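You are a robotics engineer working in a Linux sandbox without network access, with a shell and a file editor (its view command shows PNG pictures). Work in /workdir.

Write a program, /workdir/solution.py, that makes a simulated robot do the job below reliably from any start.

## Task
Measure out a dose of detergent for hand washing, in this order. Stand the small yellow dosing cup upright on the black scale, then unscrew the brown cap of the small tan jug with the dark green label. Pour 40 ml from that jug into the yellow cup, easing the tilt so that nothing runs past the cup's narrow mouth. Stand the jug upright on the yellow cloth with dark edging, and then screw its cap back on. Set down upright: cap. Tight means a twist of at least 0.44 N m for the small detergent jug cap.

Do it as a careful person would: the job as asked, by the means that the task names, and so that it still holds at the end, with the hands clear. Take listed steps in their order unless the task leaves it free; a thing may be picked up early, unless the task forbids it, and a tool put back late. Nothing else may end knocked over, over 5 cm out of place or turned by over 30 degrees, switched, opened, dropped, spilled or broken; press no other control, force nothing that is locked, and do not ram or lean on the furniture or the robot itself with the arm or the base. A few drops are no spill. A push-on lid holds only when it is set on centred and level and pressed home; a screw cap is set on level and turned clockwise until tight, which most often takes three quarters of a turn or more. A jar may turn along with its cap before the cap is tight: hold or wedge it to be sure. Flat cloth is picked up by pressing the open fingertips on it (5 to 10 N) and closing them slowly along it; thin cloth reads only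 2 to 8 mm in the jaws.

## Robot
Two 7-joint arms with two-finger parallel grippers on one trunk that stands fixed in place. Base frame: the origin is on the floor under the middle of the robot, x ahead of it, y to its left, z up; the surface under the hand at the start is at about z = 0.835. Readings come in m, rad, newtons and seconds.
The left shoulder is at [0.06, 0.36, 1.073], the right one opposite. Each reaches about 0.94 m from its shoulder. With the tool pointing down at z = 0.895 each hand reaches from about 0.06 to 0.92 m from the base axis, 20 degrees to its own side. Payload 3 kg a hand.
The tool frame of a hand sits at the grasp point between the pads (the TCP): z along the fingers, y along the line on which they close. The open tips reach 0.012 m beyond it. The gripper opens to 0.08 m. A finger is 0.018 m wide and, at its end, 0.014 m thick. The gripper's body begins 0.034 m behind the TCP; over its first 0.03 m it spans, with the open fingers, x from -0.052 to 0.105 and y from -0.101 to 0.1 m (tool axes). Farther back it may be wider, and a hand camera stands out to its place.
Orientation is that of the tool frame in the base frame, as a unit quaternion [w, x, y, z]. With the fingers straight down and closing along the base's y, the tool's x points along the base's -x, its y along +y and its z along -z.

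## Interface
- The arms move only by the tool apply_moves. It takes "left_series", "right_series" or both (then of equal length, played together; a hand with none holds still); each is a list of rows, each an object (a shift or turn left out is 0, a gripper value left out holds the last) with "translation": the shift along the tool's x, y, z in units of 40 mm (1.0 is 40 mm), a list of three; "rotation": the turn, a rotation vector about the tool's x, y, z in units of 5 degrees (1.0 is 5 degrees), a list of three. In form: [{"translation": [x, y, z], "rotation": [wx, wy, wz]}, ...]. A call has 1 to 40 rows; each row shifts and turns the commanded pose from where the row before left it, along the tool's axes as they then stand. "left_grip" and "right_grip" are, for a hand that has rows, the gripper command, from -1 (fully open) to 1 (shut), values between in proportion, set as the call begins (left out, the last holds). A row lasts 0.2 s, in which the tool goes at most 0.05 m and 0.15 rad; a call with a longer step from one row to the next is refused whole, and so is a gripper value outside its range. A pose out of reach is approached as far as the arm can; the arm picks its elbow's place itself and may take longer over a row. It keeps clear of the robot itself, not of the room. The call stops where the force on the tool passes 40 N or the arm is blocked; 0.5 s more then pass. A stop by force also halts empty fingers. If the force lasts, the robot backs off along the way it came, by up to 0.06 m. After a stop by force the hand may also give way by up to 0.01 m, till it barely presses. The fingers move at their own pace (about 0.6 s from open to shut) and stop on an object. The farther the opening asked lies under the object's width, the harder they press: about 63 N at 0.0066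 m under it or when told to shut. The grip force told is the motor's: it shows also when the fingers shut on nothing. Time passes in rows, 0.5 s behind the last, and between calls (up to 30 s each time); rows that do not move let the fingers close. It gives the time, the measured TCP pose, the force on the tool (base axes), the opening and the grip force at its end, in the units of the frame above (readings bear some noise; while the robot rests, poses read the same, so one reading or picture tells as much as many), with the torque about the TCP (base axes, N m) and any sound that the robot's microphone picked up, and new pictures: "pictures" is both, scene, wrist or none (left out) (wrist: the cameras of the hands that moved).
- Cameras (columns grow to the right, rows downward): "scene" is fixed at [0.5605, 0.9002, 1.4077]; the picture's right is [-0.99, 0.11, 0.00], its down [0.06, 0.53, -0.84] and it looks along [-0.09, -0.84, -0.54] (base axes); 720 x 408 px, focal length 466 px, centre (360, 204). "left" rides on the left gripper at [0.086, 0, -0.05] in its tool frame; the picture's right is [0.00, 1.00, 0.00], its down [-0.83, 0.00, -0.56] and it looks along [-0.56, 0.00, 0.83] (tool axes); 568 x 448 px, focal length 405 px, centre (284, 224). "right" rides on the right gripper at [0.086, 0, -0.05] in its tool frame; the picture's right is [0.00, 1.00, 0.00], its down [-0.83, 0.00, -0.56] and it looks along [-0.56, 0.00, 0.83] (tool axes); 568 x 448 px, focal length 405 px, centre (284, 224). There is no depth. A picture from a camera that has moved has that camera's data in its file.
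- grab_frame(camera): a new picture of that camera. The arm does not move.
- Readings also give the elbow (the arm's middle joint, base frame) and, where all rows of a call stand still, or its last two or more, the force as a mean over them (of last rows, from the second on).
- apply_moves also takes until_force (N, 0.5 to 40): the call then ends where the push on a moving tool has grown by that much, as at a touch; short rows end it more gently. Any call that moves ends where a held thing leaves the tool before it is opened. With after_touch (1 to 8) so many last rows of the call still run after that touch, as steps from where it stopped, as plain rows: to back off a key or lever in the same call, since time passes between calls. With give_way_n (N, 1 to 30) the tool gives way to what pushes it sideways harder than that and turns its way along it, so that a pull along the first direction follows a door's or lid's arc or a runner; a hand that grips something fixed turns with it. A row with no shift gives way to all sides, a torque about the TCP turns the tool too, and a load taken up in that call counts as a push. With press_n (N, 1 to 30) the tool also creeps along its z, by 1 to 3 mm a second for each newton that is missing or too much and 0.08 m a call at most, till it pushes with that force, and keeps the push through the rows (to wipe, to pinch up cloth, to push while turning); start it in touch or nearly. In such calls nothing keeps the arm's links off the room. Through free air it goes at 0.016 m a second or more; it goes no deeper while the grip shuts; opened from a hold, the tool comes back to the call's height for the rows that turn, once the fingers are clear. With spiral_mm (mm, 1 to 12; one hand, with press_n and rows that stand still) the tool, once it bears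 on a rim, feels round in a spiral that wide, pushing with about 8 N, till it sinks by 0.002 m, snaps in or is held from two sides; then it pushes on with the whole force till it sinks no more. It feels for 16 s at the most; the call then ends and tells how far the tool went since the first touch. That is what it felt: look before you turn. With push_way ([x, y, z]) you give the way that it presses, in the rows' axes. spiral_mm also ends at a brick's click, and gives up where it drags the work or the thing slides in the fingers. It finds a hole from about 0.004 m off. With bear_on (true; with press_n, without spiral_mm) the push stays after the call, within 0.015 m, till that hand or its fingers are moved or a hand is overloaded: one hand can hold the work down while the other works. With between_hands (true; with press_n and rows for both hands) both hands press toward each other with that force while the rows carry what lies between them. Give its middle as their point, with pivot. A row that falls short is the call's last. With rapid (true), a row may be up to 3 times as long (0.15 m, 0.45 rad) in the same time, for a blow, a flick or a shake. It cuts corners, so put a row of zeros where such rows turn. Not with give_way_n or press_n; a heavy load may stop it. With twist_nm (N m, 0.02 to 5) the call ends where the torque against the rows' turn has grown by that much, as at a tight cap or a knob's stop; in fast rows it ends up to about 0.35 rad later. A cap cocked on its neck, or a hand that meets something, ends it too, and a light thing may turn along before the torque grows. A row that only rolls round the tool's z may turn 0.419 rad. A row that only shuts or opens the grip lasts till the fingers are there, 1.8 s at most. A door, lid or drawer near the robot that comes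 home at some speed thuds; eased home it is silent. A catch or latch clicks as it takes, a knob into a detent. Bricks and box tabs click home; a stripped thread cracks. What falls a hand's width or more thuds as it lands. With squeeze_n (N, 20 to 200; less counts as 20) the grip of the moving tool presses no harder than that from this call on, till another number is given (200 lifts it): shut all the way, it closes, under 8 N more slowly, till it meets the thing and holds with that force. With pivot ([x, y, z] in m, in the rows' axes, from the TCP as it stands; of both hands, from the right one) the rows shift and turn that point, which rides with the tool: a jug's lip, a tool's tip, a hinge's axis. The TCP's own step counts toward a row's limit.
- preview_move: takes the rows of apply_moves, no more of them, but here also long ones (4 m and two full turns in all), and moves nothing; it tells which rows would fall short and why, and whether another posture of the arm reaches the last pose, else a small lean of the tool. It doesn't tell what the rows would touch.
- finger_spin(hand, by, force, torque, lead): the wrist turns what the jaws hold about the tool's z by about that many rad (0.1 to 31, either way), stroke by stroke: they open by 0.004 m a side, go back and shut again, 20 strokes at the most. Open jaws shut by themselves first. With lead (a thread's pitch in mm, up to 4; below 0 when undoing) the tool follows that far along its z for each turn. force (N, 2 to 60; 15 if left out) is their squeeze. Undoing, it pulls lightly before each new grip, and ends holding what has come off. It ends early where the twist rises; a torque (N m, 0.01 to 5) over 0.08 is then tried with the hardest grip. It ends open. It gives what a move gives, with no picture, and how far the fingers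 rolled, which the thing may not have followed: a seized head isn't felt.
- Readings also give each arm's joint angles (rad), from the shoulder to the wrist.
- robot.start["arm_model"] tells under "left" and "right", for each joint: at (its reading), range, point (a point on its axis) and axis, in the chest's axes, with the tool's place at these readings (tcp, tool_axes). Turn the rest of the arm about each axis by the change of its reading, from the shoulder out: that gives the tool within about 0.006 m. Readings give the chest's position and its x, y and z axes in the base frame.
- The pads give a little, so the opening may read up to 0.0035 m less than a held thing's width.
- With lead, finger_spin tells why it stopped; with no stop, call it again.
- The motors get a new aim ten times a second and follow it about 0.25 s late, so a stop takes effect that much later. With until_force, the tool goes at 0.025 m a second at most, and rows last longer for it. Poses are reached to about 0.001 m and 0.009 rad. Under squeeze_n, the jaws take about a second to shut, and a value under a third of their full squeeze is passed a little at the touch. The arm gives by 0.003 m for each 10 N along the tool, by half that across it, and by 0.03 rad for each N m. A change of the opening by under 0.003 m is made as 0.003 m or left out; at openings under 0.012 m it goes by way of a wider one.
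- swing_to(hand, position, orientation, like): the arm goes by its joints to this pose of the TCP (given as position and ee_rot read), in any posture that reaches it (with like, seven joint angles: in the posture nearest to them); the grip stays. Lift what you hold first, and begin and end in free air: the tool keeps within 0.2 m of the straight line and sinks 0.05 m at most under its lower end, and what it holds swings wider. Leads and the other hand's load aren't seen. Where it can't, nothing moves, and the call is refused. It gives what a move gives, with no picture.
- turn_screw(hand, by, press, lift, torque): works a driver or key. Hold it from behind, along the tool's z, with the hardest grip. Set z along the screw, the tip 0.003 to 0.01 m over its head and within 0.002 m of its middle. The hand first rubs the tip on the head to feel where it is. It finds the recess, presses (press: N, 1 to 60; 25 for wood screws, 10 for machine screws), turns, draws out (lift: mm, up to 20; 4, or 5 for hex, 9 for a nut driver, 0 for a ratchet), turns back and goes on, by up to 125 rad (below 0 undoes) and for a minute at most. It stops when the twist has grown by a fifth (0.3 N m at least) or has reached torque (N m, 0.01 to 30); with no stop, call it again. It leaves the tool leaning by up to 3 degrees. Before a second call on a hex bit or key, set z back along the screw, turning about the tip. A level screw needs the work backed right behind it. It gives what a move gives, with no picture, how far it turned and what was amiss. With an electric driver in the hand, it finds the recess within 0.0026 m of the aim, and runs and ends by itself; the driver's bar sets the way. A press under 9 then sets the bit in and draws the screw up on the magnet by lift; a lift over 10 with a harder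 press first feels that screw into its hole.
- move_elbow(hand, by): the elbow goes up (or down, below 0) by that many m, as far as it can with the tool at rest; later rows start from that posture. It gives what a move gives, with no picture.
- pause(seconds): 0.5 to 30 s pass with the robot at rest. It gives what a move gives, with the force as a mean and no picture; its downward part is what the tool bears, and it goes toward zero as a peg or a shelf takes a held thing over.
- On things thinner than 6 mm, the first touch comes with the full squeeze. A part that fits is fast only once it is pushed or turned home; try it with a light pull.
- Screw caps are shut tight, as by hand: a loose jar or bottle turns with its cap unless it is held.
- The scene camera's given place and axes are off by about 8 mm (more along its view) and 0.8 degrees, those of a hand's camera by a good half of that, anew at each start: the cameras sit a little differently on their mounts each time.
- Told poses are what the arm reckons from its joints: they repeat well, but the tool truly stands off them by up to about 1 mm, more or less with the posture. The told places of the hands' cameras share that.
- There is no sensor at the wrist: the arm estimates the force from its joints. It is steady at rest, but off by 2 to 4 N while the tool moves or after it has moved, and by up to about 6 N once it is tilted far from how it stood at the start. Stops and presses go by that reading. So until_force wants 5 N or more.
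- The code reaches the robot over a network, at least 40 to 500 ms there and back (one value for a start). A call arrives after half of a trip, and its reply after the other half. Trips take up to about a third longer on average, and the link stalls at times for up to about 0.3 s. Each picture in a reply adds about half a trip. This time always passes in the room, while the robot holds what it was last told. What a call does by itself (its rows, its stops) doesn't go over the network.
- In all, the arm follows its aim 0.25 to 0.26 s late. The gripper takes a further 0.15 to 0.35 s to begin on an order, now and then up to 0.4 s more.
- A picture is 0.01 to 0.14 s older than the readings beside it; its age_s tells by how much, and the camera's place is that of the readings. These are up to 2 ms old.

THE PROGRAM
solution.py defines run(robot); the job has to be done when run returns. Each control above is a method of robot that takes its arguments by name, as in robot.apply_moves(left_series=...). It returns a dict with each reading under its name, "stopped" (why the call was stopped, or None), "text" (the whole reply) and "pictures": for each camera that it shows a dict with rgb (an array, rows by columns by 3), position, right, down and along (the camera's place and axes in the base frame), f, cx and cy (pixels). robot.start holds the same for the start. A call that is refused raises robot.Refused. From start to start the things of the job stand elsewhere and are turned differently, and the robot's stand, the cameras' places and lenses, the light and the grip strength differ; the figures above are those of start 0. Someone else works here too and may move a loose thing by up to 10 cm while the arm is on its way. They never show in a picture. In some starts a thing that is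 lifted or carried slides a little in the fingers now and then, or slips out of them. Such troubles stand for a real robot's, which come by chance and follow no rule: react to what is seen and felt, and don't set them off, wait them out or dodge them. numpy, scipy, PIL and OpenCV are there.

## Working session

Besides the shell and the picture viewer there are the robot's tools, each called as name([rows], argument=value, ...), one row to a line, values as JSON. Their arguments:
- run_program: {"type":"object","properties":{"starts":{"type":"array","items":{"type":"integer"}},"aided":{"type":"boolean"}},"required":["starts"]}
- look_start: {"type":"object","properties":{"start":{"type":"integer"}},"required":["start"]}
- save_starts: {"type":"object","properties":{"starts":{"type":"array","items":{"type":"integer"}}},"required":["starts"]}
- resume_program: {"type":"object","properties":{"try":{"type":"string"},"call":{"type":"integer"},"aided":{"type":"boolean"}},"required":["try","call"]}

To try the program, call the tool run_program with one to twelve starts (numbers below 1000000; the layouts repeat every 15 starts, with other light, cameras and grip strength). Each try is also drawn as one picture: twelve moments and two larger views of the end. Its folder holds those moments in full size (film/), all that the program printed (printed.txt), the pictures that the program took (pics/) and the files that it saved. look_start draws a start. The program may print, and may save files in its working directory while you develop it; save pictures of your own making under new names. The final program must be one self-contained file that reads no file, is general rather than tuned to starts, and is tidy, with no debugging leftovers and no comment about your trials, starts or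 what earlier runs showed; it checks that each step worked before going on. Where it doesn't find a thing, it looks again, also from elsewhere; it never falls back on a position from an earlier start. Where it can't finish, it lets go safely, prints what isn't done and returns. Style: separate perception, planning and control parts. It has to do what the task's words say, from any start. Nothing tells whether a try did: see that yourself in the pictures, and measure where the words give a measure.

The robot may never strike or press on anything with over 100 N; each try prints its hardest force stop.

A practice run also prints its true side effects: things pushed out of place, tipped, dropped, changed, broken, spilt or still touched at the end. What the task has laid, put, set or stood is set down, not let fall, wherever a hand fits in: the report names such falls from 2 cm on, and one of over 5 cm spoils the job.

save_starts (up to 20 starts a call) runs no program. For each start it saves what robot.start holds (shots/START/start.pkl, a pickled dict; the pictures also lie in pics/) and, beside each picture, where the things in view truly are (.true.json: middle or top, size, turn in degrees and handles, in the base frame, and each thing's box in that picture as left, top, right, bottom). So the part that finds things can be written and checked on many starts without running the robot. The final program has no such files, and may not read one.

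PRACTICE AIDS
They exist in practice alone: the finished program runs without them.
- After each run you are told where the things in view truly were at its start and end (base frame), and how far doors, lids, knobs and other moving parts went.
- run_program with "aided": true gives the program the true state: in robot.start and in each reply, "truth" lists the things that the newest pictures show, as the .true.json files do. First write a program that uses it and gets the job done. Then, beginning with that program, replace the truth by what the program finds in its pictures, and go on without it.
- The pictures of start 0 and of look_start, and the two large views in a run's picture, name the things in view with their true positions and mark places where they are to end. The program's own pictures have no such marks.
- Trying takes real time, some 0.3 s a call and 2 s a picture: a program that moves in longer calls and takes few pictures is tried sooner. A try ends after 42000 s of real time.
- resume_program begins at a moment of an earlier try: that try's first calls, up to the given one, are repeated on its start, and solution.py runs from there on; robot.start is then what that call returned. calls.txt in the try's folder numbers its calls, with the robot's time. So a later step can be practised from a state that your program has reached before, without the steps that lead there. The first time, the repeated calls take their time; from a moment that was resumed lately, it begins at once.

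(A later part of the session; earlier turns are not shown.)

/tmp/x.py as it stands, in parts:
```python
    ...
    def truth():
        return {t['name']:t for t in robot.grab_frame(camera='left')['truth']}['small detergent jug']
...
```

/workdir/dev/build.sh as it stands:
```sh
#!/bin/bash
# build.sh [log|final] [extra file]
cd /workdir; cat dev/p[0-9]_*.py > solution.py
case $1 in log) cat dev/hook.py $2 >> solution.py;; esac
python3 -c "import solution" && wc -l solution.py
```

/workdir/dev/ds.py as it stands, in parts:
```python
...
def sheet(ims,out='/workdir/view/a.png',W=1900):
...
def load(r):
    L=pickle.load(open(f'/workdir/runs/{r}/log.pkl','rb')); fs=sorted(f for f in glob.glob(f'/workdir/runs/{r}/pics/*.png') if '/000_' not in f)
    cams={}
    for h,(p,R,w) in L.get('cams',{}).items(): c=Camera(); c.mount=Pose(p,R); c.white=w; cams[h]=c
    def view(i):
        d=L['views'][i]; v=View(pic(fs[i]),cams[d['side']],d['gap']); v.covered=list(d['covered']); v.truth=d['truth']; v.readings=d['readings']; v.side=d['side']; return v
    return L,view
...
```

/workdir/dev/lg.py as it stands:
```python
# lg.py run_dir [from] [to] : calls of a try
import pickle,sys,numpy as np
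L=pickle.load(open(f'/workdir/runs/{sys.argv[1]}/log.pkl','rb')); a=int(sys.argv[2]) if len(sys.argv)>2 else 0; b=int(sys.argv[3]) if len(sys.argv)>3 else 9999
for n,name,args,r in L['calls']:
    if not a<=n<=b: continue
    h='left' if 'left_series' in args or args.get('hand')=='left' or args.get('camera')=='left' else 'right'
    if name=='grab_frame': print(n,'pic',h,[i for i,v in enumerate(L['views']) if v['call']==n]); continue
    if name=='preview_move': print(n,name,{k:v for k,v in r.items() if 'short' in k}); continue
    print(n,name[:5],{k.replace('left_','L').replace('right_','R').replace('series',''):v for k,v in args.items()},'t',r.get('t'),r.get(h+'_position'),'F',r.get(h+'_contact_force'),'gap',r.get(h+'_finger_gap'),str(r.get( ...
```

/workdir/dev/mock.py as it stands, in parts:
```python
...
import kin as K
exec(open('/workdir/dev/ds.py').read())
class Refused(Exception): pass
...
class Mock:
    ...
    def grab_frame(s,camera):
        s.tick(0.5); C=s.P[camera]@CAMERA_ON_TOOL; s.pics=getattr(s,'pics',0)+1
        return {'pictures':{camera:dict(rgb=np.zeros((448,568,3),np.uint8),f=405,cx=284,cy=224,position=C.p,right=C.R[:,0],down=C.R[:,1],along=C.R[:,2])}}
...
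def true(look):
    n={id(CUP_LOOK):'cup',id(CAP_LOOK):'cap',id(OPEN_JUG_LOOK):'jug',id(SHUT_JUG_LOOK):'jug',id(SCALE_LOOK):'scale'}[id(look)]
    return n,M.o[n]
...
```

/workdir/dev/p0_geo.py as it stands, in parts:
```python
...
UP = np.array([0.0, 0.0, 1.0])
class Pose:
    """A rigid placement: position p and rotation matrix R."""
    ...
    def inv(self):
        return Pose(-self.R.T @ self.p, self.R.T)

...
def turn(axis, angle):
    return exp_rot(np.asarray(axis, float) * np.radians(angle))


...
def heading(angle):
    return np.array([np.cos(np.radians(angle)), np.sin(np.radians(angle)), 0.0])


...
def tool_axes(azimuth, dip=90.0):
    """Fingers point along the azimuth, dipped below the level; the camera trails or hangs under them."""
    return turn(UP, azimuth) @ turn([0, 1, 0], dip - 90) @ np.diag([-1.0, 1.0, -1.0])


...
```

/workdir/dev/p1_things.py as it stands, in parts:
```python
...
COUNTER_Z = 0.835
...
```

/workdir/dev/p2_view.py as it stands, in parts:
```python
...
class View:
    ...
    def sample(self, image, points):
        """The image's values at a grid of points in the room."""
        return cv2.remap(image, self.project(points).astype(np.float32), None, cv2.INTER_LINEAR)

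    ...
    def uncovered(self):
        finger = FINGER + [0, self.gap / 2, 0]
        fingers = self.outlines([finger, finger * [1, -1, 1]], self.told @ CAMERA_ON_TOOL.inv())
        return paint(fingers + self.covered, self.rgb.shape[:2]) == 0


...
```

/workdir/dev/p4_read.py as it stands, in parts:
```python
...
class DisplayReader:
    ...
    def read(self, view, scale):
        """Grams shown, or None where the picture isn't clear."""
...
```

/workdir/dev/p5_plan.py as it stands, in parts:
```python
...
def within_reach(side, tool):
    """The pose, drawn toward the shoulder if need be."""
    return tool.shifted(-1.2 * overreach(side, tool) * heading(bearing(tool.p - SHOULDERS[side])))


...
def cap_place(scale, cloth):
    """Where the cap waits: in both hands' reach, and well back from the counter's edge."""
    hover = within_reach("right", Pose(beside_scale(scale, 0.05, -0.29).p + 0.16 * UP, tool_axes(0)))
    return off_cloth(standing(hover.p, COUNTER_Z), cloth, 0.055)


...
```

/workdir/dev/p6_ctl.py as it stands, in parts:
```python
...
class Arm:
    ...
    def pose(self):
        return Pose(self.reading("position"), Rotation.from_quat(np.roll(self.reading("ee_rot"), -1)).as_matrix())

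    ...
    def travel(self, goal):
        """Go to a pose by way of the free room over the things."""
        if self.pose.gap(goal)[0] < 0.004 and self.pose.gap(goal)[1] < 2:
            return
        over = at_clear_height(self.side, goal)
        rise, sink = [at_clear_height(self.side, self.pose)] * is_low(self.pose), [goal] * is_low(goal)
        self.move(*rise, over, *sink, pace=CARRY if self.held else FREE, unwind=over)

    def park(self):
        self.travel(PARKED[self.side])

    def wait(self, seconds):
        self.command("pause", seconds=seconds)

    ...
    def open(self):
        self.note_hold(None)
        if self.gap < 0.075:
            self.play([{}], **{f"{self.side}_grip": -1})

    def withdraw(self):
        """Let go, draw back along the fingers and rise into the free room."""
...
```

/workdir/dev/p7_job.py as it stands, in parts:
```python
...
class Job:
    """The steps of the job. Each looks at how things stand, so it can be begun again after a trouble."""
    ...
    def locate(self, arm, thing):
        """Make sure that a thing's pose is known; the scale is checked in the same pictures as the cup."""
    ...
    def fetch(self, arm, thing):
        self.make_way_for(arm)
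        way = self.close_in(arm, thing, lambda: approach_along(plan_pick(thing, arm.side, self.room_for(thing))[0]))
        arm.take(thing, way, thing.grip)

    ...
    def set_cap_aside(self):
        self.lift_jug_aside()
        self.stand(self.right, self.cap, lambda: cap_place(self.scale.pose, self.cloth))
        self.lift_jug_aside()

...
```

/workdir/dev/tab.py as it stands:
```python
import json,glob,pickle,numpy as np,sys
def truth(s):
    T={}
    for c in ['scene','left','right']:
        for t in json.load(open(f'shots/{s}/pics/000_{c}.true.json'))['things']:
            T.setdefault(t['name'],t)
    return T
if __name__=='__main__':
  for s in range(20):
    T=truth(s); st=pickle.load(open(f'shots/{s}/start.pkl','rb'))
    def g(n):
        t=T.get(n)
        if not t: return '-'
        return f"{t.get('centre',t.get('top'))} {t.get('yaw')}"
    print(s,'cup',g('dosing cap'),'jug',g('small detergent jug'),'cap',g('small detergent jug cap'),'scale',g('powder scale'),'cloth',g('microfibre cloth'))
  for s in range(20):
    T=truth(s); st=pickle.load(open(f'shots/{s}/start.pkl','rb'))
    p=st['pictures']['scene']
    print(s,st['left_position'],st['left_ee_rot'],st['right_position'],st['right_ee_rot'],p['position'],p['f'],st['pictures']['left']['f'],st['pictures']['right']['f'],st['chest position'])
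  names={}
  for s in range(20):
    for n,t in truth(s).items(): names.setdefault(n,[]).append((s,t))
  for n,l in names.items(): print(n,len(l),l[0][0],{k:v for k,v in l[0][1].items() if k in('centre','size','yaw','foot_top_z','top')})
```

```bash
cd /workdir/dev; cat > x3.py <<'E'


# ---- dev harness: lets the cap fall from several heights to see where it ends
def _drops(self):
    right,cap=self.right,self.cap
    k=int(abs(_R.start['right_position'][0]*1e4)); rng=np.random.default_rng(k)
    while TESTS:
        self.set_cap_aside()
        self.fetch(right,cap)
        where,h=TESTS.pop(0)
        p=self.cloth.p+[0.01,-0.005,0] if where=='cloth' else cap_place(self.scale.pose,self.cloth).p
        R=turn(heading(rng.uniform(0,360)),6)@tool_axes(5)
        right.travel(within_reach('right',Pose([p[0],p[1],p[2]+0.032+h],R)))
        at=right.pose.p.copy(); right.open(); cap.located=False; right.wait(3); right.withdraw(); right.park()
        r=_R.grab_frame(camera='scene'); t=_R.truth.get('small detergent jug cap')
        if t is None:
            self.locate(right,cap); t=dict(centre=cap.pose(0.021*UP),tilt=round(cap.pose.lean))
        print('DROP',where,h,'at',at[:2].round(3),'moved',(np.array(t['centre'][:2])-at[:2]).round(3),'z',round(t['centre'][2],3),'tilt',t['tilt'],flush=True)
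    self.set_cap_aside()
Job.pour=_drops
Job.jug_onto_cloth=Job.screw_cap_on=Job.check_result=lambda self:None
TESTS=[('cloth',.18),('cloth',.18),('counter',.02),('cloth',.18),('counter',.05),('cloth',.1),('cloth',.18),('counter',.1),('counter',.18),('counter',.18)]
E
./build.sh log dev/x3.py
```

```text
1802 solution.py
```

run_program(starts=[33,34], aided=true)

```text
start 33: the program ran to its end; ended at 232 s after 118 calls; force stops 7, the hardest at 327 N; side effects: small detergent/cap tipped; picture: runs/033_start33/film.png
truly, at the start (base frame, m): dosing cap middle [0.641, 0.257, 0.864], turned -129.0 degrees; powder scale pan top [0.598, 0.45, 0.853], turned -90.0 degrees; small detergent jug middle [0.54, 0.142, 0.923], turned 10.0 degrees; microfibre cloth middle [0.601, 0.03, 0.844], its own corners [[0.549, -0.021, 0.838], [0.715, 0.006, 0.841], [0.655, 0.101, 0.839], [0.491, 0.08, 0.838]], 45% lying open; small detergent jug cap middle [0.522, 0.139, 1.019], turned 9.0 degrees; spray can cap middle [0.572, -0.142, 0.968], turned 70.0 degrees; face mist nozzle middle [0.572, -0.142, 0.964], slid to -0.0 (shut 0.0, open 0.004); powder scale tare button middle [0.494, 0.395, 0.854], slid to -0.0 (shut 0.0, open 0.002); detergent jug cap middle [0.527, -0.312, 1.076], turned -97.0 degrees; spray can middle [0.572, -0.142, 0.895], turned 70.0 degrees; powder scale middle [0.58, 0.45, 0.844], turned -90.0 degrees; spray bottle trigger middle [0.883, 0.136, 1.06], turned to -0.0 degrees (shut 0.0, open 20.0)
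truly, at the end (base frame, m): dosing cap middle [0.596, 0.452, 0.882], turned -128.0 degrees; small detergent jug middle [0.533, 0.613, 0.923], turned -74.0 degrees; microfibre cloth middle [0.601, 0.03, 0.844], its own corners [[0.549, -0.021, 0.838], [0.715, 0.006, 0.841], [0.656, 0.1, 0.839], [0.489, 0.08, 0.838]], 46% lying open; detergent jug cap middle [0.527, -0.312, 1.076], turned -97.0 degrees; spray can cap middle [0.572, -0.142, 0.968], turned 70.0 degrees; face mist nozzle middle [0.572, -0.142, 0.964], slid to -0.0 (shut 0.0, open 0.004); spray bottle trigger middle [0.883, 0.136, 1.06], turned to -0.0 degrees (shut 0.0, open 20.0); small detergent jug cap middle [0.812, -0.08, 0.852], turned 136.0 degrees; spray can middle [0.572, -0.142, 0.895], turned 70.0 degrees; soap bar middle [0.85, 0.075, 0.848], turned -10.0 degrees; spray bottle middle [0.87, 0.17, 0.97], turned 110.0 degrees; big detergent jug middle [0.523, -0.341, 0.952], turned -97.0 degrees; sponge middle [0.74, 0.25, 0.851]; wax tin middle [0.794, 0.28, 0.848], turned -90.0 degrees; basin tap lever middle [0.885, -0.431, 0.941], turned to -0.0 degrees (shut 0.0, open 28.0)
truly, parts that move: face mist nozzle slides from 0 (shut) to 4 (open) mm: -0 at the start, -0 to -0 on the way, -0 at the end; powder scale tare button slides from 0 (shut) to 2 (open) mm: -0 at the start, -0 to -0 on the way, -0 at the end; spray bottle trigger turns from 0 (shut) to 20 (open) degrees: -0 at the start, -0 to -0 on the way, -0 at the end; wax warmer dial turns from 0 (shut) to 120 (open) degrees: 0 at the start, 0 to 0 on the way, 0 at the end; hand wash bottle pump slides from 0 (shut) to 13 (open) mm: -0 at the start, -0 to -0 on the way, -0 at the end; make-up drawer slides from 0 (shut) to 608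 (open) mm: 0 at the start, 0 to 0 on the way, 0 at the end; basin tap lever turns from 0 (shut) to 28 (open) degrees: -0 at the start, -0 to -0 on the way, -0 at the end
  none: confirm CUP_LOOK v 10 ['close_in', 'recognise'] ([0.614, 0.314, 0.864], 0)
  call 97 apply_moves 198.0 None {'heard': 'thud'} ['_atth', '_drops', 'open']
DROP cloth 0.18 at [0.589 0.039] moved [ 0.225 -0.118] z 0.852 tilt 98
  call 112 apply_moves 226.3 stopped in row 20 (left hand): the force on the tool passed its limit at 327 N (the readings are from after the stop); the commanded pose is now the measured one {} ['close_in', 'travel', 'move']
Trouble: the left hand stopped 141 mm and 2 degrees short. stopped in row 20 (left hand): the force on the tool passed its limit at 327 N (the readings are from after the stop); the commanded pose is now the measured one
  call 113 apply_moves 227.4 stopped in row 3 (left hand): the force on the tool passed its limit at 61 N (the readings are from after the stop); the commanded pose is now the measured one {} ['_atth', 'recover', 'withdraw']
Trouble: the left hand met something as it withdrew
  call 114 apply_moves 228.3 stopped in row 2 (left hand): the force on the tool passed its limit at 60 N (the readings are from after the stop); the commanded pose is now the measured one {} ['_atth', 'recover', 'withdraw']
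Trouble: the left hand met something as it withdrew
  call 115 apply_moves 229.4 stopped in row 3 (left hand): the force on the tool passed its limit at 52 N (the readings are from after the stop); the commanded pose is now the measured one {} ['_atth', 'recover', 'withdraw']
Trouble: the left hand met something as it withdrew
  call 116 apply_moves 230.0 stopped in row 1 (left hand): the force on the tool passed its limit at 54 N (the readings are from after the stop); the commanded pose is now the measured one {} ['_atth', 'recover', 'withdraw']
Trouble: the left hand met something as it withdrew
  call 117 apply_moves 231.7 stopped in row 3 (left hand): the force on the tool passed its limit at 56 N (the readings are from after the stop); the commanded pose is now the measured one {} ['let_go', 'recover', 'withdraw']
  call 118 apply_moves 232.4 stopped in row 1 (left hand): the force on the tool passed its limit at 40 N (the readings are from after the stop); the commanded pose is now the measured one {} ['let_go', 'put_down', 'withdraw']
Not done: pour 40 ml; stand the jug on the cloth; screw the cap back on; check the result.
steps [(20, 23), (48, 70), (77, 151), (88, 178), (116, 230)]

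start 34: the program ran to its end; ended at 964 s after 453 calls; force stops 0; side effects: small detergent/cap tipped; scale was pushed out of place; sponge was pushed out of place; small detergent/cap was dropped, not set down; picture: runs/033_start34/film.png
truly, at the start (base frame, m): dosing cap middle [0.532, 0.301, 0.864], turned -28.0 degrees; powder scale pan top [0.498, 0.45, 0.853], turned -90.0 degrees; small detergent jug middle [0.414, 0.148, 0.923], turned -164.0 degrees; microfibre cloth middle [0.501, 0.03, 0.844], its own corners [[0.449, -0.021, 0.838], [0.615, 0.006, 0.841], [0.555, 0.101, 0.839], [0.391, 0.08, 0.838]], 45% lying open; small detergent jug cap middle [0.432, 0.153, 1.019], turned -164.0 degrees; spray can cap middle [0.472, -0.142, 0.968], turned 70.0 degrees; face mist nozzle middle [0.472, -0.142, 0.964], slid to -0.0 (shut 0.0, open 0.004); spray can middle [0.472, -0.142, 0.895], turned 70.0 degrees; spray bottle trigger middle [0.783, 0.136, 1.06], turned to -0.0 degrees (shut 0.0, open 20.0); hand wash bottle pump middle [0.74, 0.485, 0.996], slid to -0.0 (shut 0.0, open 0.013); powder scale tare button middle [0.394, 0.395, 0.854], slid to -0.0 (shut 0.0, open 0.002); powder scale middle [0.48, 0.45, 0.844], turned -90.0 degrees; spray bottle middle [0.77, 0.17, 0.97], turned 110.0 degrees; soap bar middle [0.75, 0.075, 0.848], turned -10.0 degrees; sponge middle [0.64, 0.25, 0.851]; big detergent jug middle [0.423, -0.341, 0.952], turned -97.0 degrees
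truly, at the end (base frame, m): dosing cap middle [0.527, 0.314, 0.882], turned -20.0 degrees; powder scale pan top [0.529, 0.272, 0.853], turned -84.0 degrees; small detergent jug middle [0.468, 0.416, 0.923], turned -78.0 degrees; microfibre cloth middle [0.505, 0.051, 0.844], its own corners [[0.461, -0.016, 0.838], [0.621, 0.043, 0.841], [0.545, 0.136, 0.839], [0.385, 0.084, 0.838]], 48% lying open; detergent jug cap middle [0.427, -0.312, 1.076], turned -97.0 degrees; small detergent jug cap middle [0.513, 0.222, 0.87], turned 37.0 degrees; powder scale tare button middle [0.431, 0.206, 0.854], slid to -0.0 (shut 0.0, open 0.002); powder scale middle [0.511, 0.27, 0.844], turned -84.0 degrees; sponge middle [0.677, 0.199, 0.851]; wax tin middle [0.694, 0.28, 0.848], turned -90.0 degrees; big detergent jug middle [0.423, -0.341, 0.952], turned -97.0 degrees; spray bottle trigger middle [0.783, 0.136, 1.06], turned to -0.0 degrees (shut 0.0, open 20.0); spray can cap middle [0.472, -0.142, 0.968], turned 70.0 degrees; wax tin middle [0.682, 0.345, 0.848], turned -90.0 degrees; spray bottle middle [0.77, 0.17, 0.97], turned 110.0 degrees; face mist nozzle middle [0.472, -0.142, 0.964], slid to -0.0 (shut 0.0, open 0.004)
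truly, parts that move: face mist nozzle slides from 0 (shut) to 4 (open) mm: -0 at the start, -0 to -0 on the way, -0 at the end; spray bottle trigger turns from 0 (shut) to 20 (open) degrees: -0 at the start, -0 to -0 on the way, -0 at the end; hand wash bottle pump slides from 0 (shut) to 13 (open) mm: -0 at the start, -0 to -0 on the way, -0 at the end; powder scale tare button slides from 0 (shut) to 2 (open) mm: -0 at the start, -0 to -0 on the way, -0 at the end; electric toothbrush power button slides from 0 (shut) to 2 (open) mm: -0 at the start, -0 to -0 on the way, -0 at the end; wax warmer dial turns from 0 (shut) to 120 (open) degrees: 0 at the start, 0 to 0 on the way, 0 at the end; make-up drawer slides from 0 (shut) to 608 (open) mm: 0 at the start, 0 to 0 on the way, 0 at the end
onfirm CAP_LOOK v 52 [0.2, 0.0, -2.4] 0.0 lean 90.5 79 ['close_in', 'recognise']
  off: confirm CAP_LOOK v 53 [0.6, -0.5, -2.4] 0.0 lean 90.5 79 ['close_in', 'recognise']
DROP counter 0.02 at [0.53 0.16] moved [-0.051  0.016] z 0.853 tilt 97
  call 264 apply_moves 541.9 None {'heard': 'thud'} ['_atth', '_drops', 'open']
DROP cloth 0.18 at [0.49 0.04] moved [-0.111  0.172] z 0.853 tilt 97
DROP counter 0.05 at [0.53  0.161] moved [-0.073  0.006] z 0.853 tilt 97
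  call 373 apply_moves 782.0 None {'heard': 'thud'} ['_atth', '_drops', 'open']
DROP cloth 0.1 at [0.489 0.04 ] moved [ 0.084 -0.087] z 0.853 tilt 97
  call 396 apply_moves 832.8 stopped in row 8 (left hand): the arm was blocked (forearm on something outside); the commanded pose is now the measured one {} ['set_down', 'travel', 'move']
Trouble: the left hand stopped 7 mm and 1 degrees short. stopped in row 8 (left hand): the arm was blocked (forearm on something outside); the commanded pose is now the measured one
  off: confirm CAP_LOOK v 116 [2.8, -1.5, -1.6] 0.0 lean 82.0 82 ['look_from', 'look']
Trouble: the left jaws shut to 28 mm, which isn't the jug
  off: confirm CAP_LOOK v 118 [0.1, -0.3, -2.0] 0.0 lean 83.5 100 ['look_from', 'look']
  off: confirm CAP_LOOK v 119 [-1.0, 1.2, -0.9] 0.0 lean 67.8 84 ['look_from', 'look']
  off: confirm CAP_LOOK v 120 [1.1, 0.2, -3.1] 0.0 lean 83.4 100 ['look_from', 'look']
  off: confirm CAP_LOOK v 121 [1.4, 1.5, -1.8] 0.0 lean 98.7 115 ['close_in', 'look']
Trouble: the left jaws shut to 28 mm, which isn't the jug
  off: confirm CAP_LOOK v 122 [-1.0, -0.5, -1.3] 0.0 lean 84.1 101 ['look_from', 'look']
  off: confirm CAP_LOOK v 123 [-1.0, 1.0, -0.7] 0.0 lean 68.5 85 ['look_from', 'look']
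  off: confirm CAP_LOOK v 124 [0.7, 1.1, -1.7] 0.0 lean 82.9 100 ['look_from', 'look']
  off: confirm CAP_LOOK v 125 [0.8, 0.2, -2.0] 0.0 lean 98.5 116 ['close_in', 'look']
Trouble: the left jaws shut to 28 mm, which isn't the jug
  off: confirm CAP_LOOK v 126 [-0.8, -0.2, -1.6] 0.0 lean 83.9 101 ['look_from', 'look']
  off: confirm CAP_LOOK v 127 [-2.3, 0.9, 0.1] 0.0 lean 68.4 85 ['look_from', 'look']
  off: confirm CAP_LOOK v 128 [0.7, 1.0, -2.2] 0.0 lean 83.6 101 ['look_from', 'look']
  off: confirm CAP_LOOK v 129 [0.7, 2.3, -1.9] 0.0 lean 99.2 116 ['close_in', 'look']
Trouble: the left jaws shut to 28 mm, which isn't the jug
Not done: pour 40 ml; stand the jug on the cloth; screw the cap back on; check the result.
steps [(20, 23), (37, 55), (65, 138), (76, 166), (445, 931)]
```

```bash
cd /workdir/dev; grep -E "DROP|Trouble|call " ../runs/033_start34/printed.txt | cut -c1-200; python3 lg.py 033_start33 104 118 | cut -c1-200; python3 lg.py 033_start34 376 412 | cut -c1-190
```

```text
  call 85 apply_moves 186.2 None {'heard': 'thud'} ['_atth', '_drops', 'open']
DROP cloth 0.18 at [0.488 0.04 ] moved [-0.072  0.079] z 0.853 tilt 97
  call 122 apply_moves 265.7 None {'heard': 'thud'} ['_atth', '_drops', 'open']
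DROP cloth 0.18 at [0.489 0.04 ] moved [ 0.124 -0.003] z 0.853 tilt 97
DROP counter 0.02 at [0.53 0.16] moved [-0.051  0.016] z 0.853 tilt 97
  call 264 apply_moves 541.9 None {'heard': 'thud'} ['_atth', '_drops', 'open']
DROP cloth 0.18 at [0.49 0.04] moved [-0.111  0.172] z 0.853 tilt 97
DROP counter 0.05 at [0.53  0.161] moved [-0.073  0.006] z 0.853 tilt 97
  call 373 apply_moves 782.0 None {'heard': 'thud'} ['_atth', '_drops', 'open']
DROP cloth 0.1 at [0.489 0.04 ] moved [ 0.084 -0.087] z 0.853 tilt 97
  call 396 apply_moves 832.8 stopped in row 8 (left hand): the arm was blocked (forearm on something outside); the commanded pose is now the measured one {} ['set_down', 'travel', 'move']
Trouble: the left hand stopped 7 mm and 1 degrees short. stopped in row 8 (left hand): the arm was blocked (forearm on something outside); the commanded pose is now the measured one
Trouble: the left jaws shut to 28 mm, which isn't the jug
Trouble: the left jaws shut to 28 mm, which isn't the jug
Trouble: the left jaws shut to 28 mm, which isn't the jug
Trouble: the left jaws shut to 28 mm, which isn't the jug
104 apply {'R': 7} t 210.3 [0.5587, 0.022, 1.1757] F [1.5, -1.6, 0.2] gap 0.08  
105 pic right [30]
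106 apply {'R': 7} t 212.4 [0.4889, 0.0855, 1.156] F [1.8, -1.7, 0.7] gap 0.08  
107 pic right [31]
108 apply {'L': 11, 'until_force': 6} t 214.8 [0.5236, 0.6478, 0.9376] F [3.0, -0.4, -3.0] gap 0.0608 stopped in row 6 (left hand): the force on the tool changed by as much 
109 apply {'L': 1, 'Lgrip': -1} t 216.0 [0.5236, 0.6477, 0.9378] F [3.0, -0.3, 0.1] gap 0.0798  
110 apply {'L': 12} t 219.1 [0.5062, 0.7097, 1.1107] F [1.2, -0.1, 0.6] gap 0.0798  
111 apply {'R': 10} t 221.7 [0.4218, -0.3407, 1.2397] F [0.5, 0.6, 0.1] gap 0.08  
112 apply {'L': 22} t 226.3 [0.7301, -0.0263, 1.0618] F [-0.1, 1.7, 2.1] gap 0.0798 stopped in row 20 (left hand): the force on the tool passed its limit  
113 apply {'L': 5} t 227.4 [0.7315, -0.031, 1.0654] F [-9.7, 3.3, -2.7] gap 0.0798 stopped in row 3 (left hand): the force on the tool passed its limit a 
114 apply {'L': 5} t 228.3 [0.731, -0.034, 1.0706] F [-4.4, 1.3, 1.3] gap 0.0798 stopped in row 2 (left hand): the force on the tool passed its limit a 
115 apply {'L': 5} t 229.4 [0.7269, -0.0406, 1.0889] F [-31.6, 13.9, -10.1] gap 0.0798 stopped in row 3 (left hand): the force on the tool passed its limit a 
116 apply {'L': 5} t 230.0 [0.7293, -0.0441, 1.0878] F [-9.4, 4.6, -0.6] gap 0.0798 stopped in row 1 (left hand): the force on the tool passed its limit a 
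117 apply {'L': 5} t 231.7 [0.73, -0.0549, 1.0933] F [2.5, -0.9, -1.0] gap 0.0798 stopped in row 3 (left hand): the force on the tool passed its limit a 
118 apply {'L': 6} t 232.4 [0.7302, -0.0551, 1.0909] F [0.9, -0.2, 0.1] gap 0.0798 stopped in row 1 (left hand): the force on the tool passed its limit a 
376 apply {'R': 10} t 790.2 [0.42, -0.341, 1.2391] F [1.3, 0.8, -0.2] gap 0.0796  
377 pic right []
378 apply {'R': 10} t 793.0 [0.4613, -0.0729, 1.1543] F [0.6, 0.2, 0.7] gap 0.0796  
379 pic right [109]
380 apply {'R': 7} t 795.2 [0.4571, 0.0195, 1.1762] F [0.3, 0.3, -1.7] gap 0.0796  
381 pic right [110]
382 apply {'R': 7} t 797.3 [0.3874, 0.0836, 1.1557] F [0.1, 0.6, 0.8] gap 0.0796  
383 pic right [111]
384 apply {'L': 11, 'until_force': 6} t 800.0 [0.4274, 0.6491, 0.9384] F [2.3, -0.1, -0.9] gap 0.0608 stopped in row 6 (left hand): the force on the tool changed by as much 
385 apply {'L': 1, 'Lgrip': -1} t 801.2 [0.4274, 0.6491, 0.9385] F [2.6, -0.3, 2.6] gap 0.0797  
386 apply {'L': 12} t 804.5 [0.4101, 0.7123, 1.1106] F [-0.3, 0.0, 0.8] gap 0.0797  
387 apply {'R': 10} t 807.1 [0.4213, -0.3402, 1.2394] F [0.0, 1.7, -0.3] gap 0.0796  
388 apply {'L': 21} t 811.9 [0.5463, 0.0014, 0.9559] F [-1.5, 0.7, 0.5] gap 0.0797  
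389 pic left [112]
390 apply {'L': 4} t 813.5 [0.5616, -0.0237, 0.8895] F [1.3, 1.5, 1.0] gap 0.0797  
391 pic left [113]
392 apply {'L': 1} t 814.6 [0.5633, -0.026, 0.8851] F [1.6, 1.3, 2.2] gap 0.0797  
393 apply {'L': 9, 'until_force': 8} t 817.0 [0.5711, -0.0354, 0.853] F [-0.7, 0.0, 1.9] gap 0.0797  
394 apply {'L': 1, 'Lgrip': 1, 'squeeze_n': 20} t 821.9 [0.571, -0.0361, 0.8532] F [-0.2, -0.1, 1.9] gap 0.029  
395 apply {'L': 40} t 830.5 [0.5326, 0.1619, 1.0644] F [1.2, -2.4, 0.0] gap 0.029  
396 apply {'L': 8} t 832.8 [0.5334, 0.1615, 0.8962] F [1.0, -1.7, 0.0] gap 0.029 stopped in row 8 (left hand): the arm was blocked (forearm on somethin 
397 apply {'L': 40} t 841.4 [0.362, 0.5245, 1.1526] F [-0.2, 0.7, 2.6] gap 0.029  
398 apply {'L': 7} t 843.4 [0.3419, 0.5667, 1.1553] F [1.1, 1.1, 0.7] gap 0.029  
399 pic left [114]
400 apply {'L': 10} t 846.1 [0.3973, 0.6406, 1.1765] F [0.3, 3.7, 1.1] gap 0.029  
401 pic left [115]
402 apply {'L': 10} t 848.9 [0.3861, 0.7329, 1.1549] F [0.7, 0.6, 3.5] gap 0.029  
403 pic left [116]
404 apply {'L': 4} t 851.5 [0.4058, 0.7358, 1.1083] F [1.8, -0.6, 3.3] gap 0.029  
405 pic left [117]
406 apply {'L': 10} t 854.4 [0.4189, 0.686, 0.9518] F [-1.2, -0.8, 0.4] gap 0.0288  
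407 apply {'L': 11, 'until_force': 8} t 855.9 [0.4216, 0.6762, 0.9477] F [0.1, 0.9, 1.0] gap 0.0288 stopped in row 5 (left hand): the force on the tool changed by as much 
408 apply {'L': 8, 'until_force': 8} t 858.1 [0.428, 0.6516, 0.9391] F [1.8, 5.5, 3.0] gap 0.0288  
409 apply {'L': 1, 'Lgrip': 1, 'squeeze_n': 200} t 859.5 [0.4282, 0.6516, 0.9387] F [2.5, 4.2, 1.5] gap 0.0283  
410 apply {'L': 37} t 867.5 [0.3415, 0.5652, 1.1543] F [0.9, 2.0, 1.7] gap 0.0283  
411 pic left [118]
412 apply {'L': 10} t 870.2 [0.3967, 0.6418, 1.1768] F [-0.2, 1.5, 3.3] gap 0.0283  
```

View /workdir/runs/033_start33/film.png

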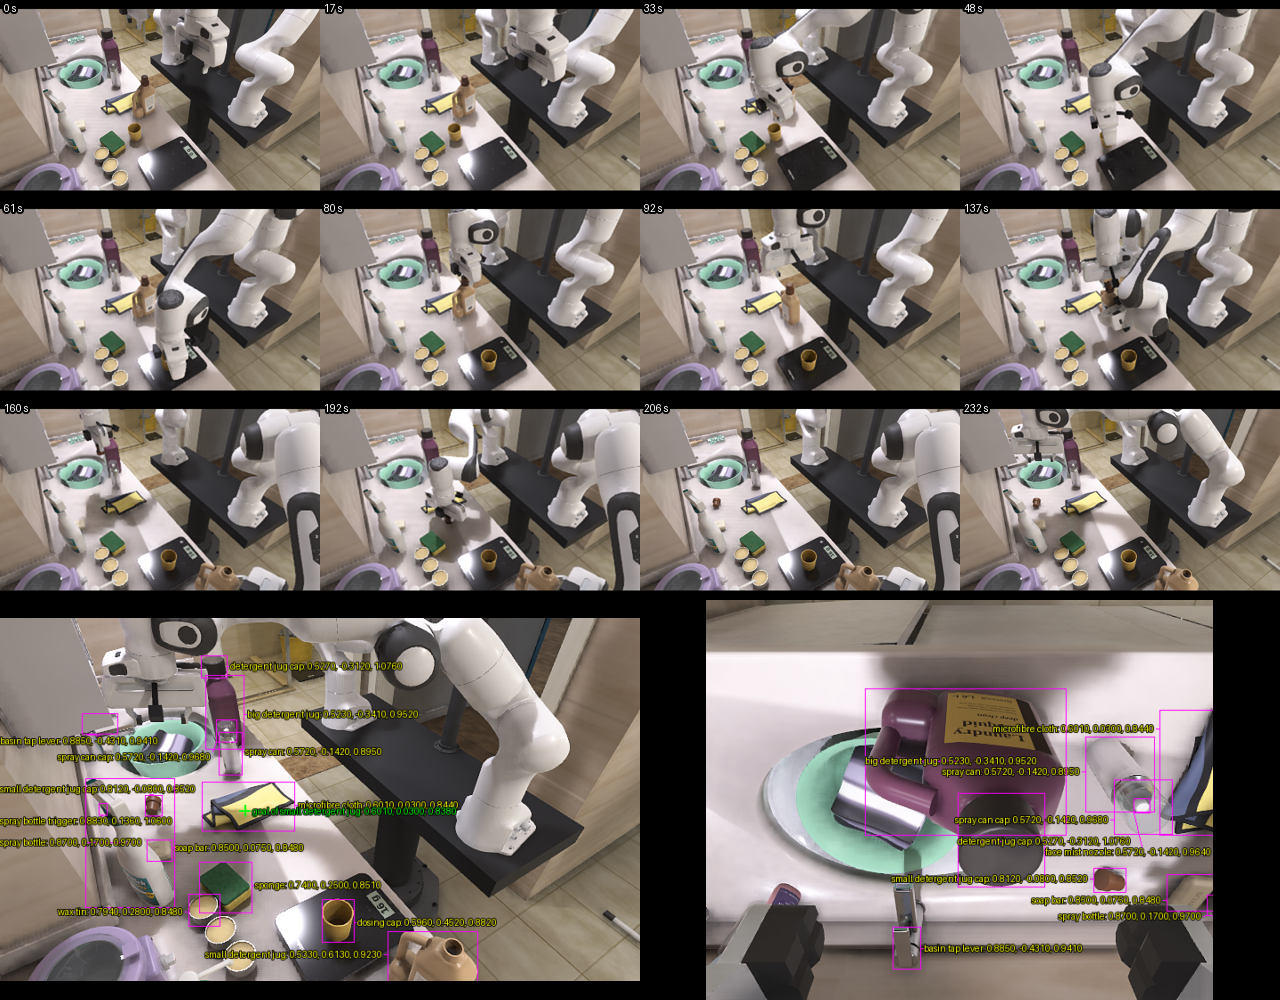

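```bash
cd /workdir/dev; cat ds.py; ls ../shots | head -30 | tr '\n' ' '; python3 - <<'E'
import json,glob,numpy as np
seen={}
for d in sorted(glob.glob('/workdir/shots/*')):
    T={}
    for f in glob.glob(d+'/**/*.true.json',recursive=True):
        j=json.load(open(f)); j=j if isinstance(j,list) else j.get('things',j)
        for t in j: T[(t['name'],tuple(np.round(t.get('centre',t.get('top',[0,0,0])),2)))]=t
    sc=[t for k,t in T.items() if k[0]=='powder scale']
    if not sc: continue
    c=np.array(sc[0]['centre']); c[2]=.835
    for k,t in T.items():
        if 'centre' in t and not any(w in k[0] for w in('dosing','small det','scale')):
            p=np.round(np.array(t['centre'])-c,3); seen.setdefault((k[0],tuple(np.round(p/.03))),(p,t.get('size'),t.get('yaw'),[]))[3].append(d[-2:])
for k,v in sorted(seen.items(),key=lambda kv:kv[1][0][1]):
    if -1<v[0][1]<.35: print(k[0],v[0],v[1],v[2],len(v[3]))
E
```

```text
import sys,glob,pickle,json,time,os
sys.path.insert(0,'/workdir/dev')
for f in sorted(glob.glob('/workdir/dev/p[0-9]_*.py')): exec(compile(open(f).read(),f,'exec'))
from tab import truth as _truth
def pic(f):
    c=json.load(open(f[:-4]+'.json')); c['rgb']=cv2.imread(f)[...,::-1].copy(); return c
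def survey(s,run='011'):
    out={}
    for h in('left','right'):
        cam=Camera(); vs=[View(pic(f),cam,0.08) for f in sorted(glob.glob(f'/workdir/runs/{run}_start{s}/pics/*_{h}.png'))]
        cf=f'/tmp/cal_{run}_{s}_{h}.pkl'
        if os.path.exists(cf): p,R,cam.white=pickle.load(open(cf,'rb')); cam.mount=Pose(p,R)
        else: cam.calibrate(vs); pickle.dump((cam.mount.p,cam.mount.R,cam.white),open(cf,'wb'))
        out[h]=vs
    return out
def poses(T):
    o={}
    if 'dosing cap' in T: o['cup']=standing(T['dosing cap']['centre'],T['dosing cap']['foot_top_z'][0])
    if 'small detergent jug' in T:
        j=T['small detergent jug']; o['jug']=standing(np.array(j['centre'])-0.018*heading(j['yaw']),j['foot_top_z'][0],j['yaw'])
    if 'small detergent jug cap' in T: c=T['small detergent jug cap']; o['cap']=standing(c['centre'],c['foot_top_z'][0])
    if 'powder scale' in T: o['scale']=standing(T['powder scale']['centre'],COUNTER_Z,T['powder scale']['yaw']+90)@Pose([-0.085,0,0])
    if 'microfibre cloth' in T: o['cloth']=standing(T['microfibre cloth']['centre'],COUNTER_Z)
    return o
def start_poses(s):
    os.chdir('/workdir'); return poses(_truth(s%15))
def draw(v,items,z=2,crop=True,pad=15):
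    im=cv2.resize(v.rgb,None,fx=z,fy=z,interpolation=cv2.INTER_CUBIC); allp=[]
    for shape,pose,col in items:
        o=[(q+0.5)*z-0.5 for q in v.outlines(shape,pose)]; allp+=o
        m=paint(o,im.shape[:2]); im[(m-cv2.erode(m,np.ones((3,3))))>0]=col
    if crop:
        P=np.vstack(allp); lo=np.maximum(P.min(0)-pad*z,0).astype(int); hi=np.maximum(P.max(0)+pad*z,lo+5).astype(int); im=im[lo[1]:hi[1],lo[0]:hi[0]]
    return im
def sheet(ims,out='/workdir/view/a.png',W=1900):
    rows=[];cur=[];w=0
    for i in ims:
        if i.size==0: continue
        if i.ndim==2: i=np.dstack([i]*3)
        if w+i.shape[1]>W and cur: rows.append(cur);cur=[];w=0
        cur.append(i[:,:W]);w+=i.shape[1]+2
    rows.append(cur); M=np.zeros((sum(max(i.shape[0] for i in r)+2 for r in rows),W,3),np.uint8);y=0
    for r in rows:
        x=0
        for i in r: M[y:y+i.shape[0],x:x+i.shape[1]]=i;x+=i.shape[1]+2
        y+=max(i.shape[0] for i in r)+2
    cv2.imwrite(out,M[...,::-1])

def err(a,b,yaw=False):
    if a is None: return '   none   '
    d=(a.p-b.p)*1e3
    return '(%.1f %.1f%s)'%(d[0],d[1],' %.1fd'%wrap(a.yaw-b.yaw) if yaw else '')

def load(r):
    L=pickle.load(open(f'/workdir/runs/{r}/log.pkl','rb')); fs=sorted(f for f in glob.glob(f'/workdir/runs/{r}/pics/*.png') if '/000_' not in f)
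    cams={}
    for h,(p,R,w) in L.get('cams',{}).items(): c=Camera(); c.mount=Pose(p,R); c.white=w; cams[h]=c
    def view(i):
        d=L['views'][i]; v=View(pic(fs[i]),cams[d['side']],d['gap']); v.covered=list(d['covered']); v.truth=d['truth']; v.readings=d['readings']; v.side=d['side']; return v
    return L,view
def tool(readings,h): return Pose(readings[h+'_position'],Rotation.from_quat(np.roll(readings[h+'_ee_rot'],-1)).as_matrix())
0 1 10 11 12 13 14 15 16 17 18 19 2 3 4 5 6 7 8 9 big detergent jug [-0.057 -0.791  0.117] [0.19, 0.088, 0.234] -97.0 2
detergent jug cap [-0.053 -0.762  0.241] [0.064, 0.064, 0.04] -97.0 12
spray can [-0.008 -0.592  0.06 ] [0.049, 0.049, 0.119] 70.0 19
spray can cap [-0.008 -0.592  0.133] [0.049, 0.047, 0.042] 70.0 18
face mist nozzle [-0.008 -0.592  0.129] None None 18
hair oil bottle [ 0.284 -0.485  0.416] [0.046, 0.034, 0.112] -93.0 5
mirror cabinet hair oil bottle lid [ 0.283 -0.485  0.476] None None 2
microfibre cloth [ 0.021 -0.42   0.009] None None 20
cleansing oil bottle [ 0.285 -0.412  0.426] [0.05, 0.036, 0.132] -95.0 3
mirror cabinet cleansing oil bottle lid [ 0.284 -0.412  0.496] None None 2
soap bar [ 0.27  -0.375  0.013] [0.082, 0.052, 0.026] -10.0 6
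spray bottle trigger [ 0.303 -0.315  0.225] None None 13
spray bottle [ 0.29  -0.28   0.135] [0.111, 0.058, 0.27] 110.0 10
sponge [ 0.16  -0.2    0.016] None None 5
wax tin [ 0.202 -0.105  0.013] [0.056, 0.056, 0.026] -90.0 4
wax tin [ 0.19  -0.04   0.013] [0.056, 0.056, 0.026] -90.0 13
hand wash bottle pump [0.26  0.035 0.161] None None 16
hand wash bottle [0.27  0.035 0.067] [0.066, 0.066, 0.134] -90.0 4
penlight battery [0.188 0.137 0.007] [0.049, 0.014, 0.014] 9.0 6
penlight battery [0.18  0.17  0.007] [0.049, 0.014, 0.014] 4.0 5
penlight battery [0.188 0.203 0.007] [0.049, 0.014, 0.014] -1.0 1
penlight battery [0.18  0.234 0.007] [0.049, 0.014, 0.014] -6.0 1
electric toothbrush power button [0.233 0.29  0.1  ] None None 2
electric toothbrush head [0.242 0.29  0.218] None None 1
```

```bash
cd /workdir/dev; cat > o1.py <<'E'
exec(open('/workdir/dev/ds.py').read())
L,view=load('032_start43'); c=np.array([.53,.40,COUNTER_Z])
xs=np.arange(.5,-.2,-.001); ys=np.arange(.2,-.9,-.001)
G=np.stack(np.meshgrid(xs+c[0],ys+c[1],[COUNTER_Z],indexing='ij'),-1)[:,:,0]
st=[]
for i in list(range(0,9))+list(range(19,37)):
    v=view(i); im=v.sample(v.rgb,G).astype(np.float32); ok=(v.sample(v.uncovered().astype(np.uint8),G)>0)&(v.pose.inv()(G)[...,2]>.05); im[~ok]=np.nan; st.append(im)
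im=np.nan_to_num(np.nanmedian(st,axis=0)).astype(np.uint8)
for x in np.arange(-.1,.5,.1): r=int((.5-x)*1000); cv2.line(im,(0,r),(1100,r),(255,0,0),1); cv2.putText(im,'%.1f'%x,(2,r-2),0,.5,(255,0,0),1)
for y in np.arange(-.8,.2,.1): q=int((.2-y)*1000); cv2.line(im,(q,0),(q,700),(255,0,0),1); cv2.putText(im,'%.1f'%y,(q+2,695),0,.5,(255,0,0),1)
s=cv2.imread('/workdir/runs/032_start36/pics/000_scene.png')[...,::-1]
sheet([im,s[:, 100:]],W=1730)
E
python3 o1.py 2>/dev/null
```

```text
(no output)
```

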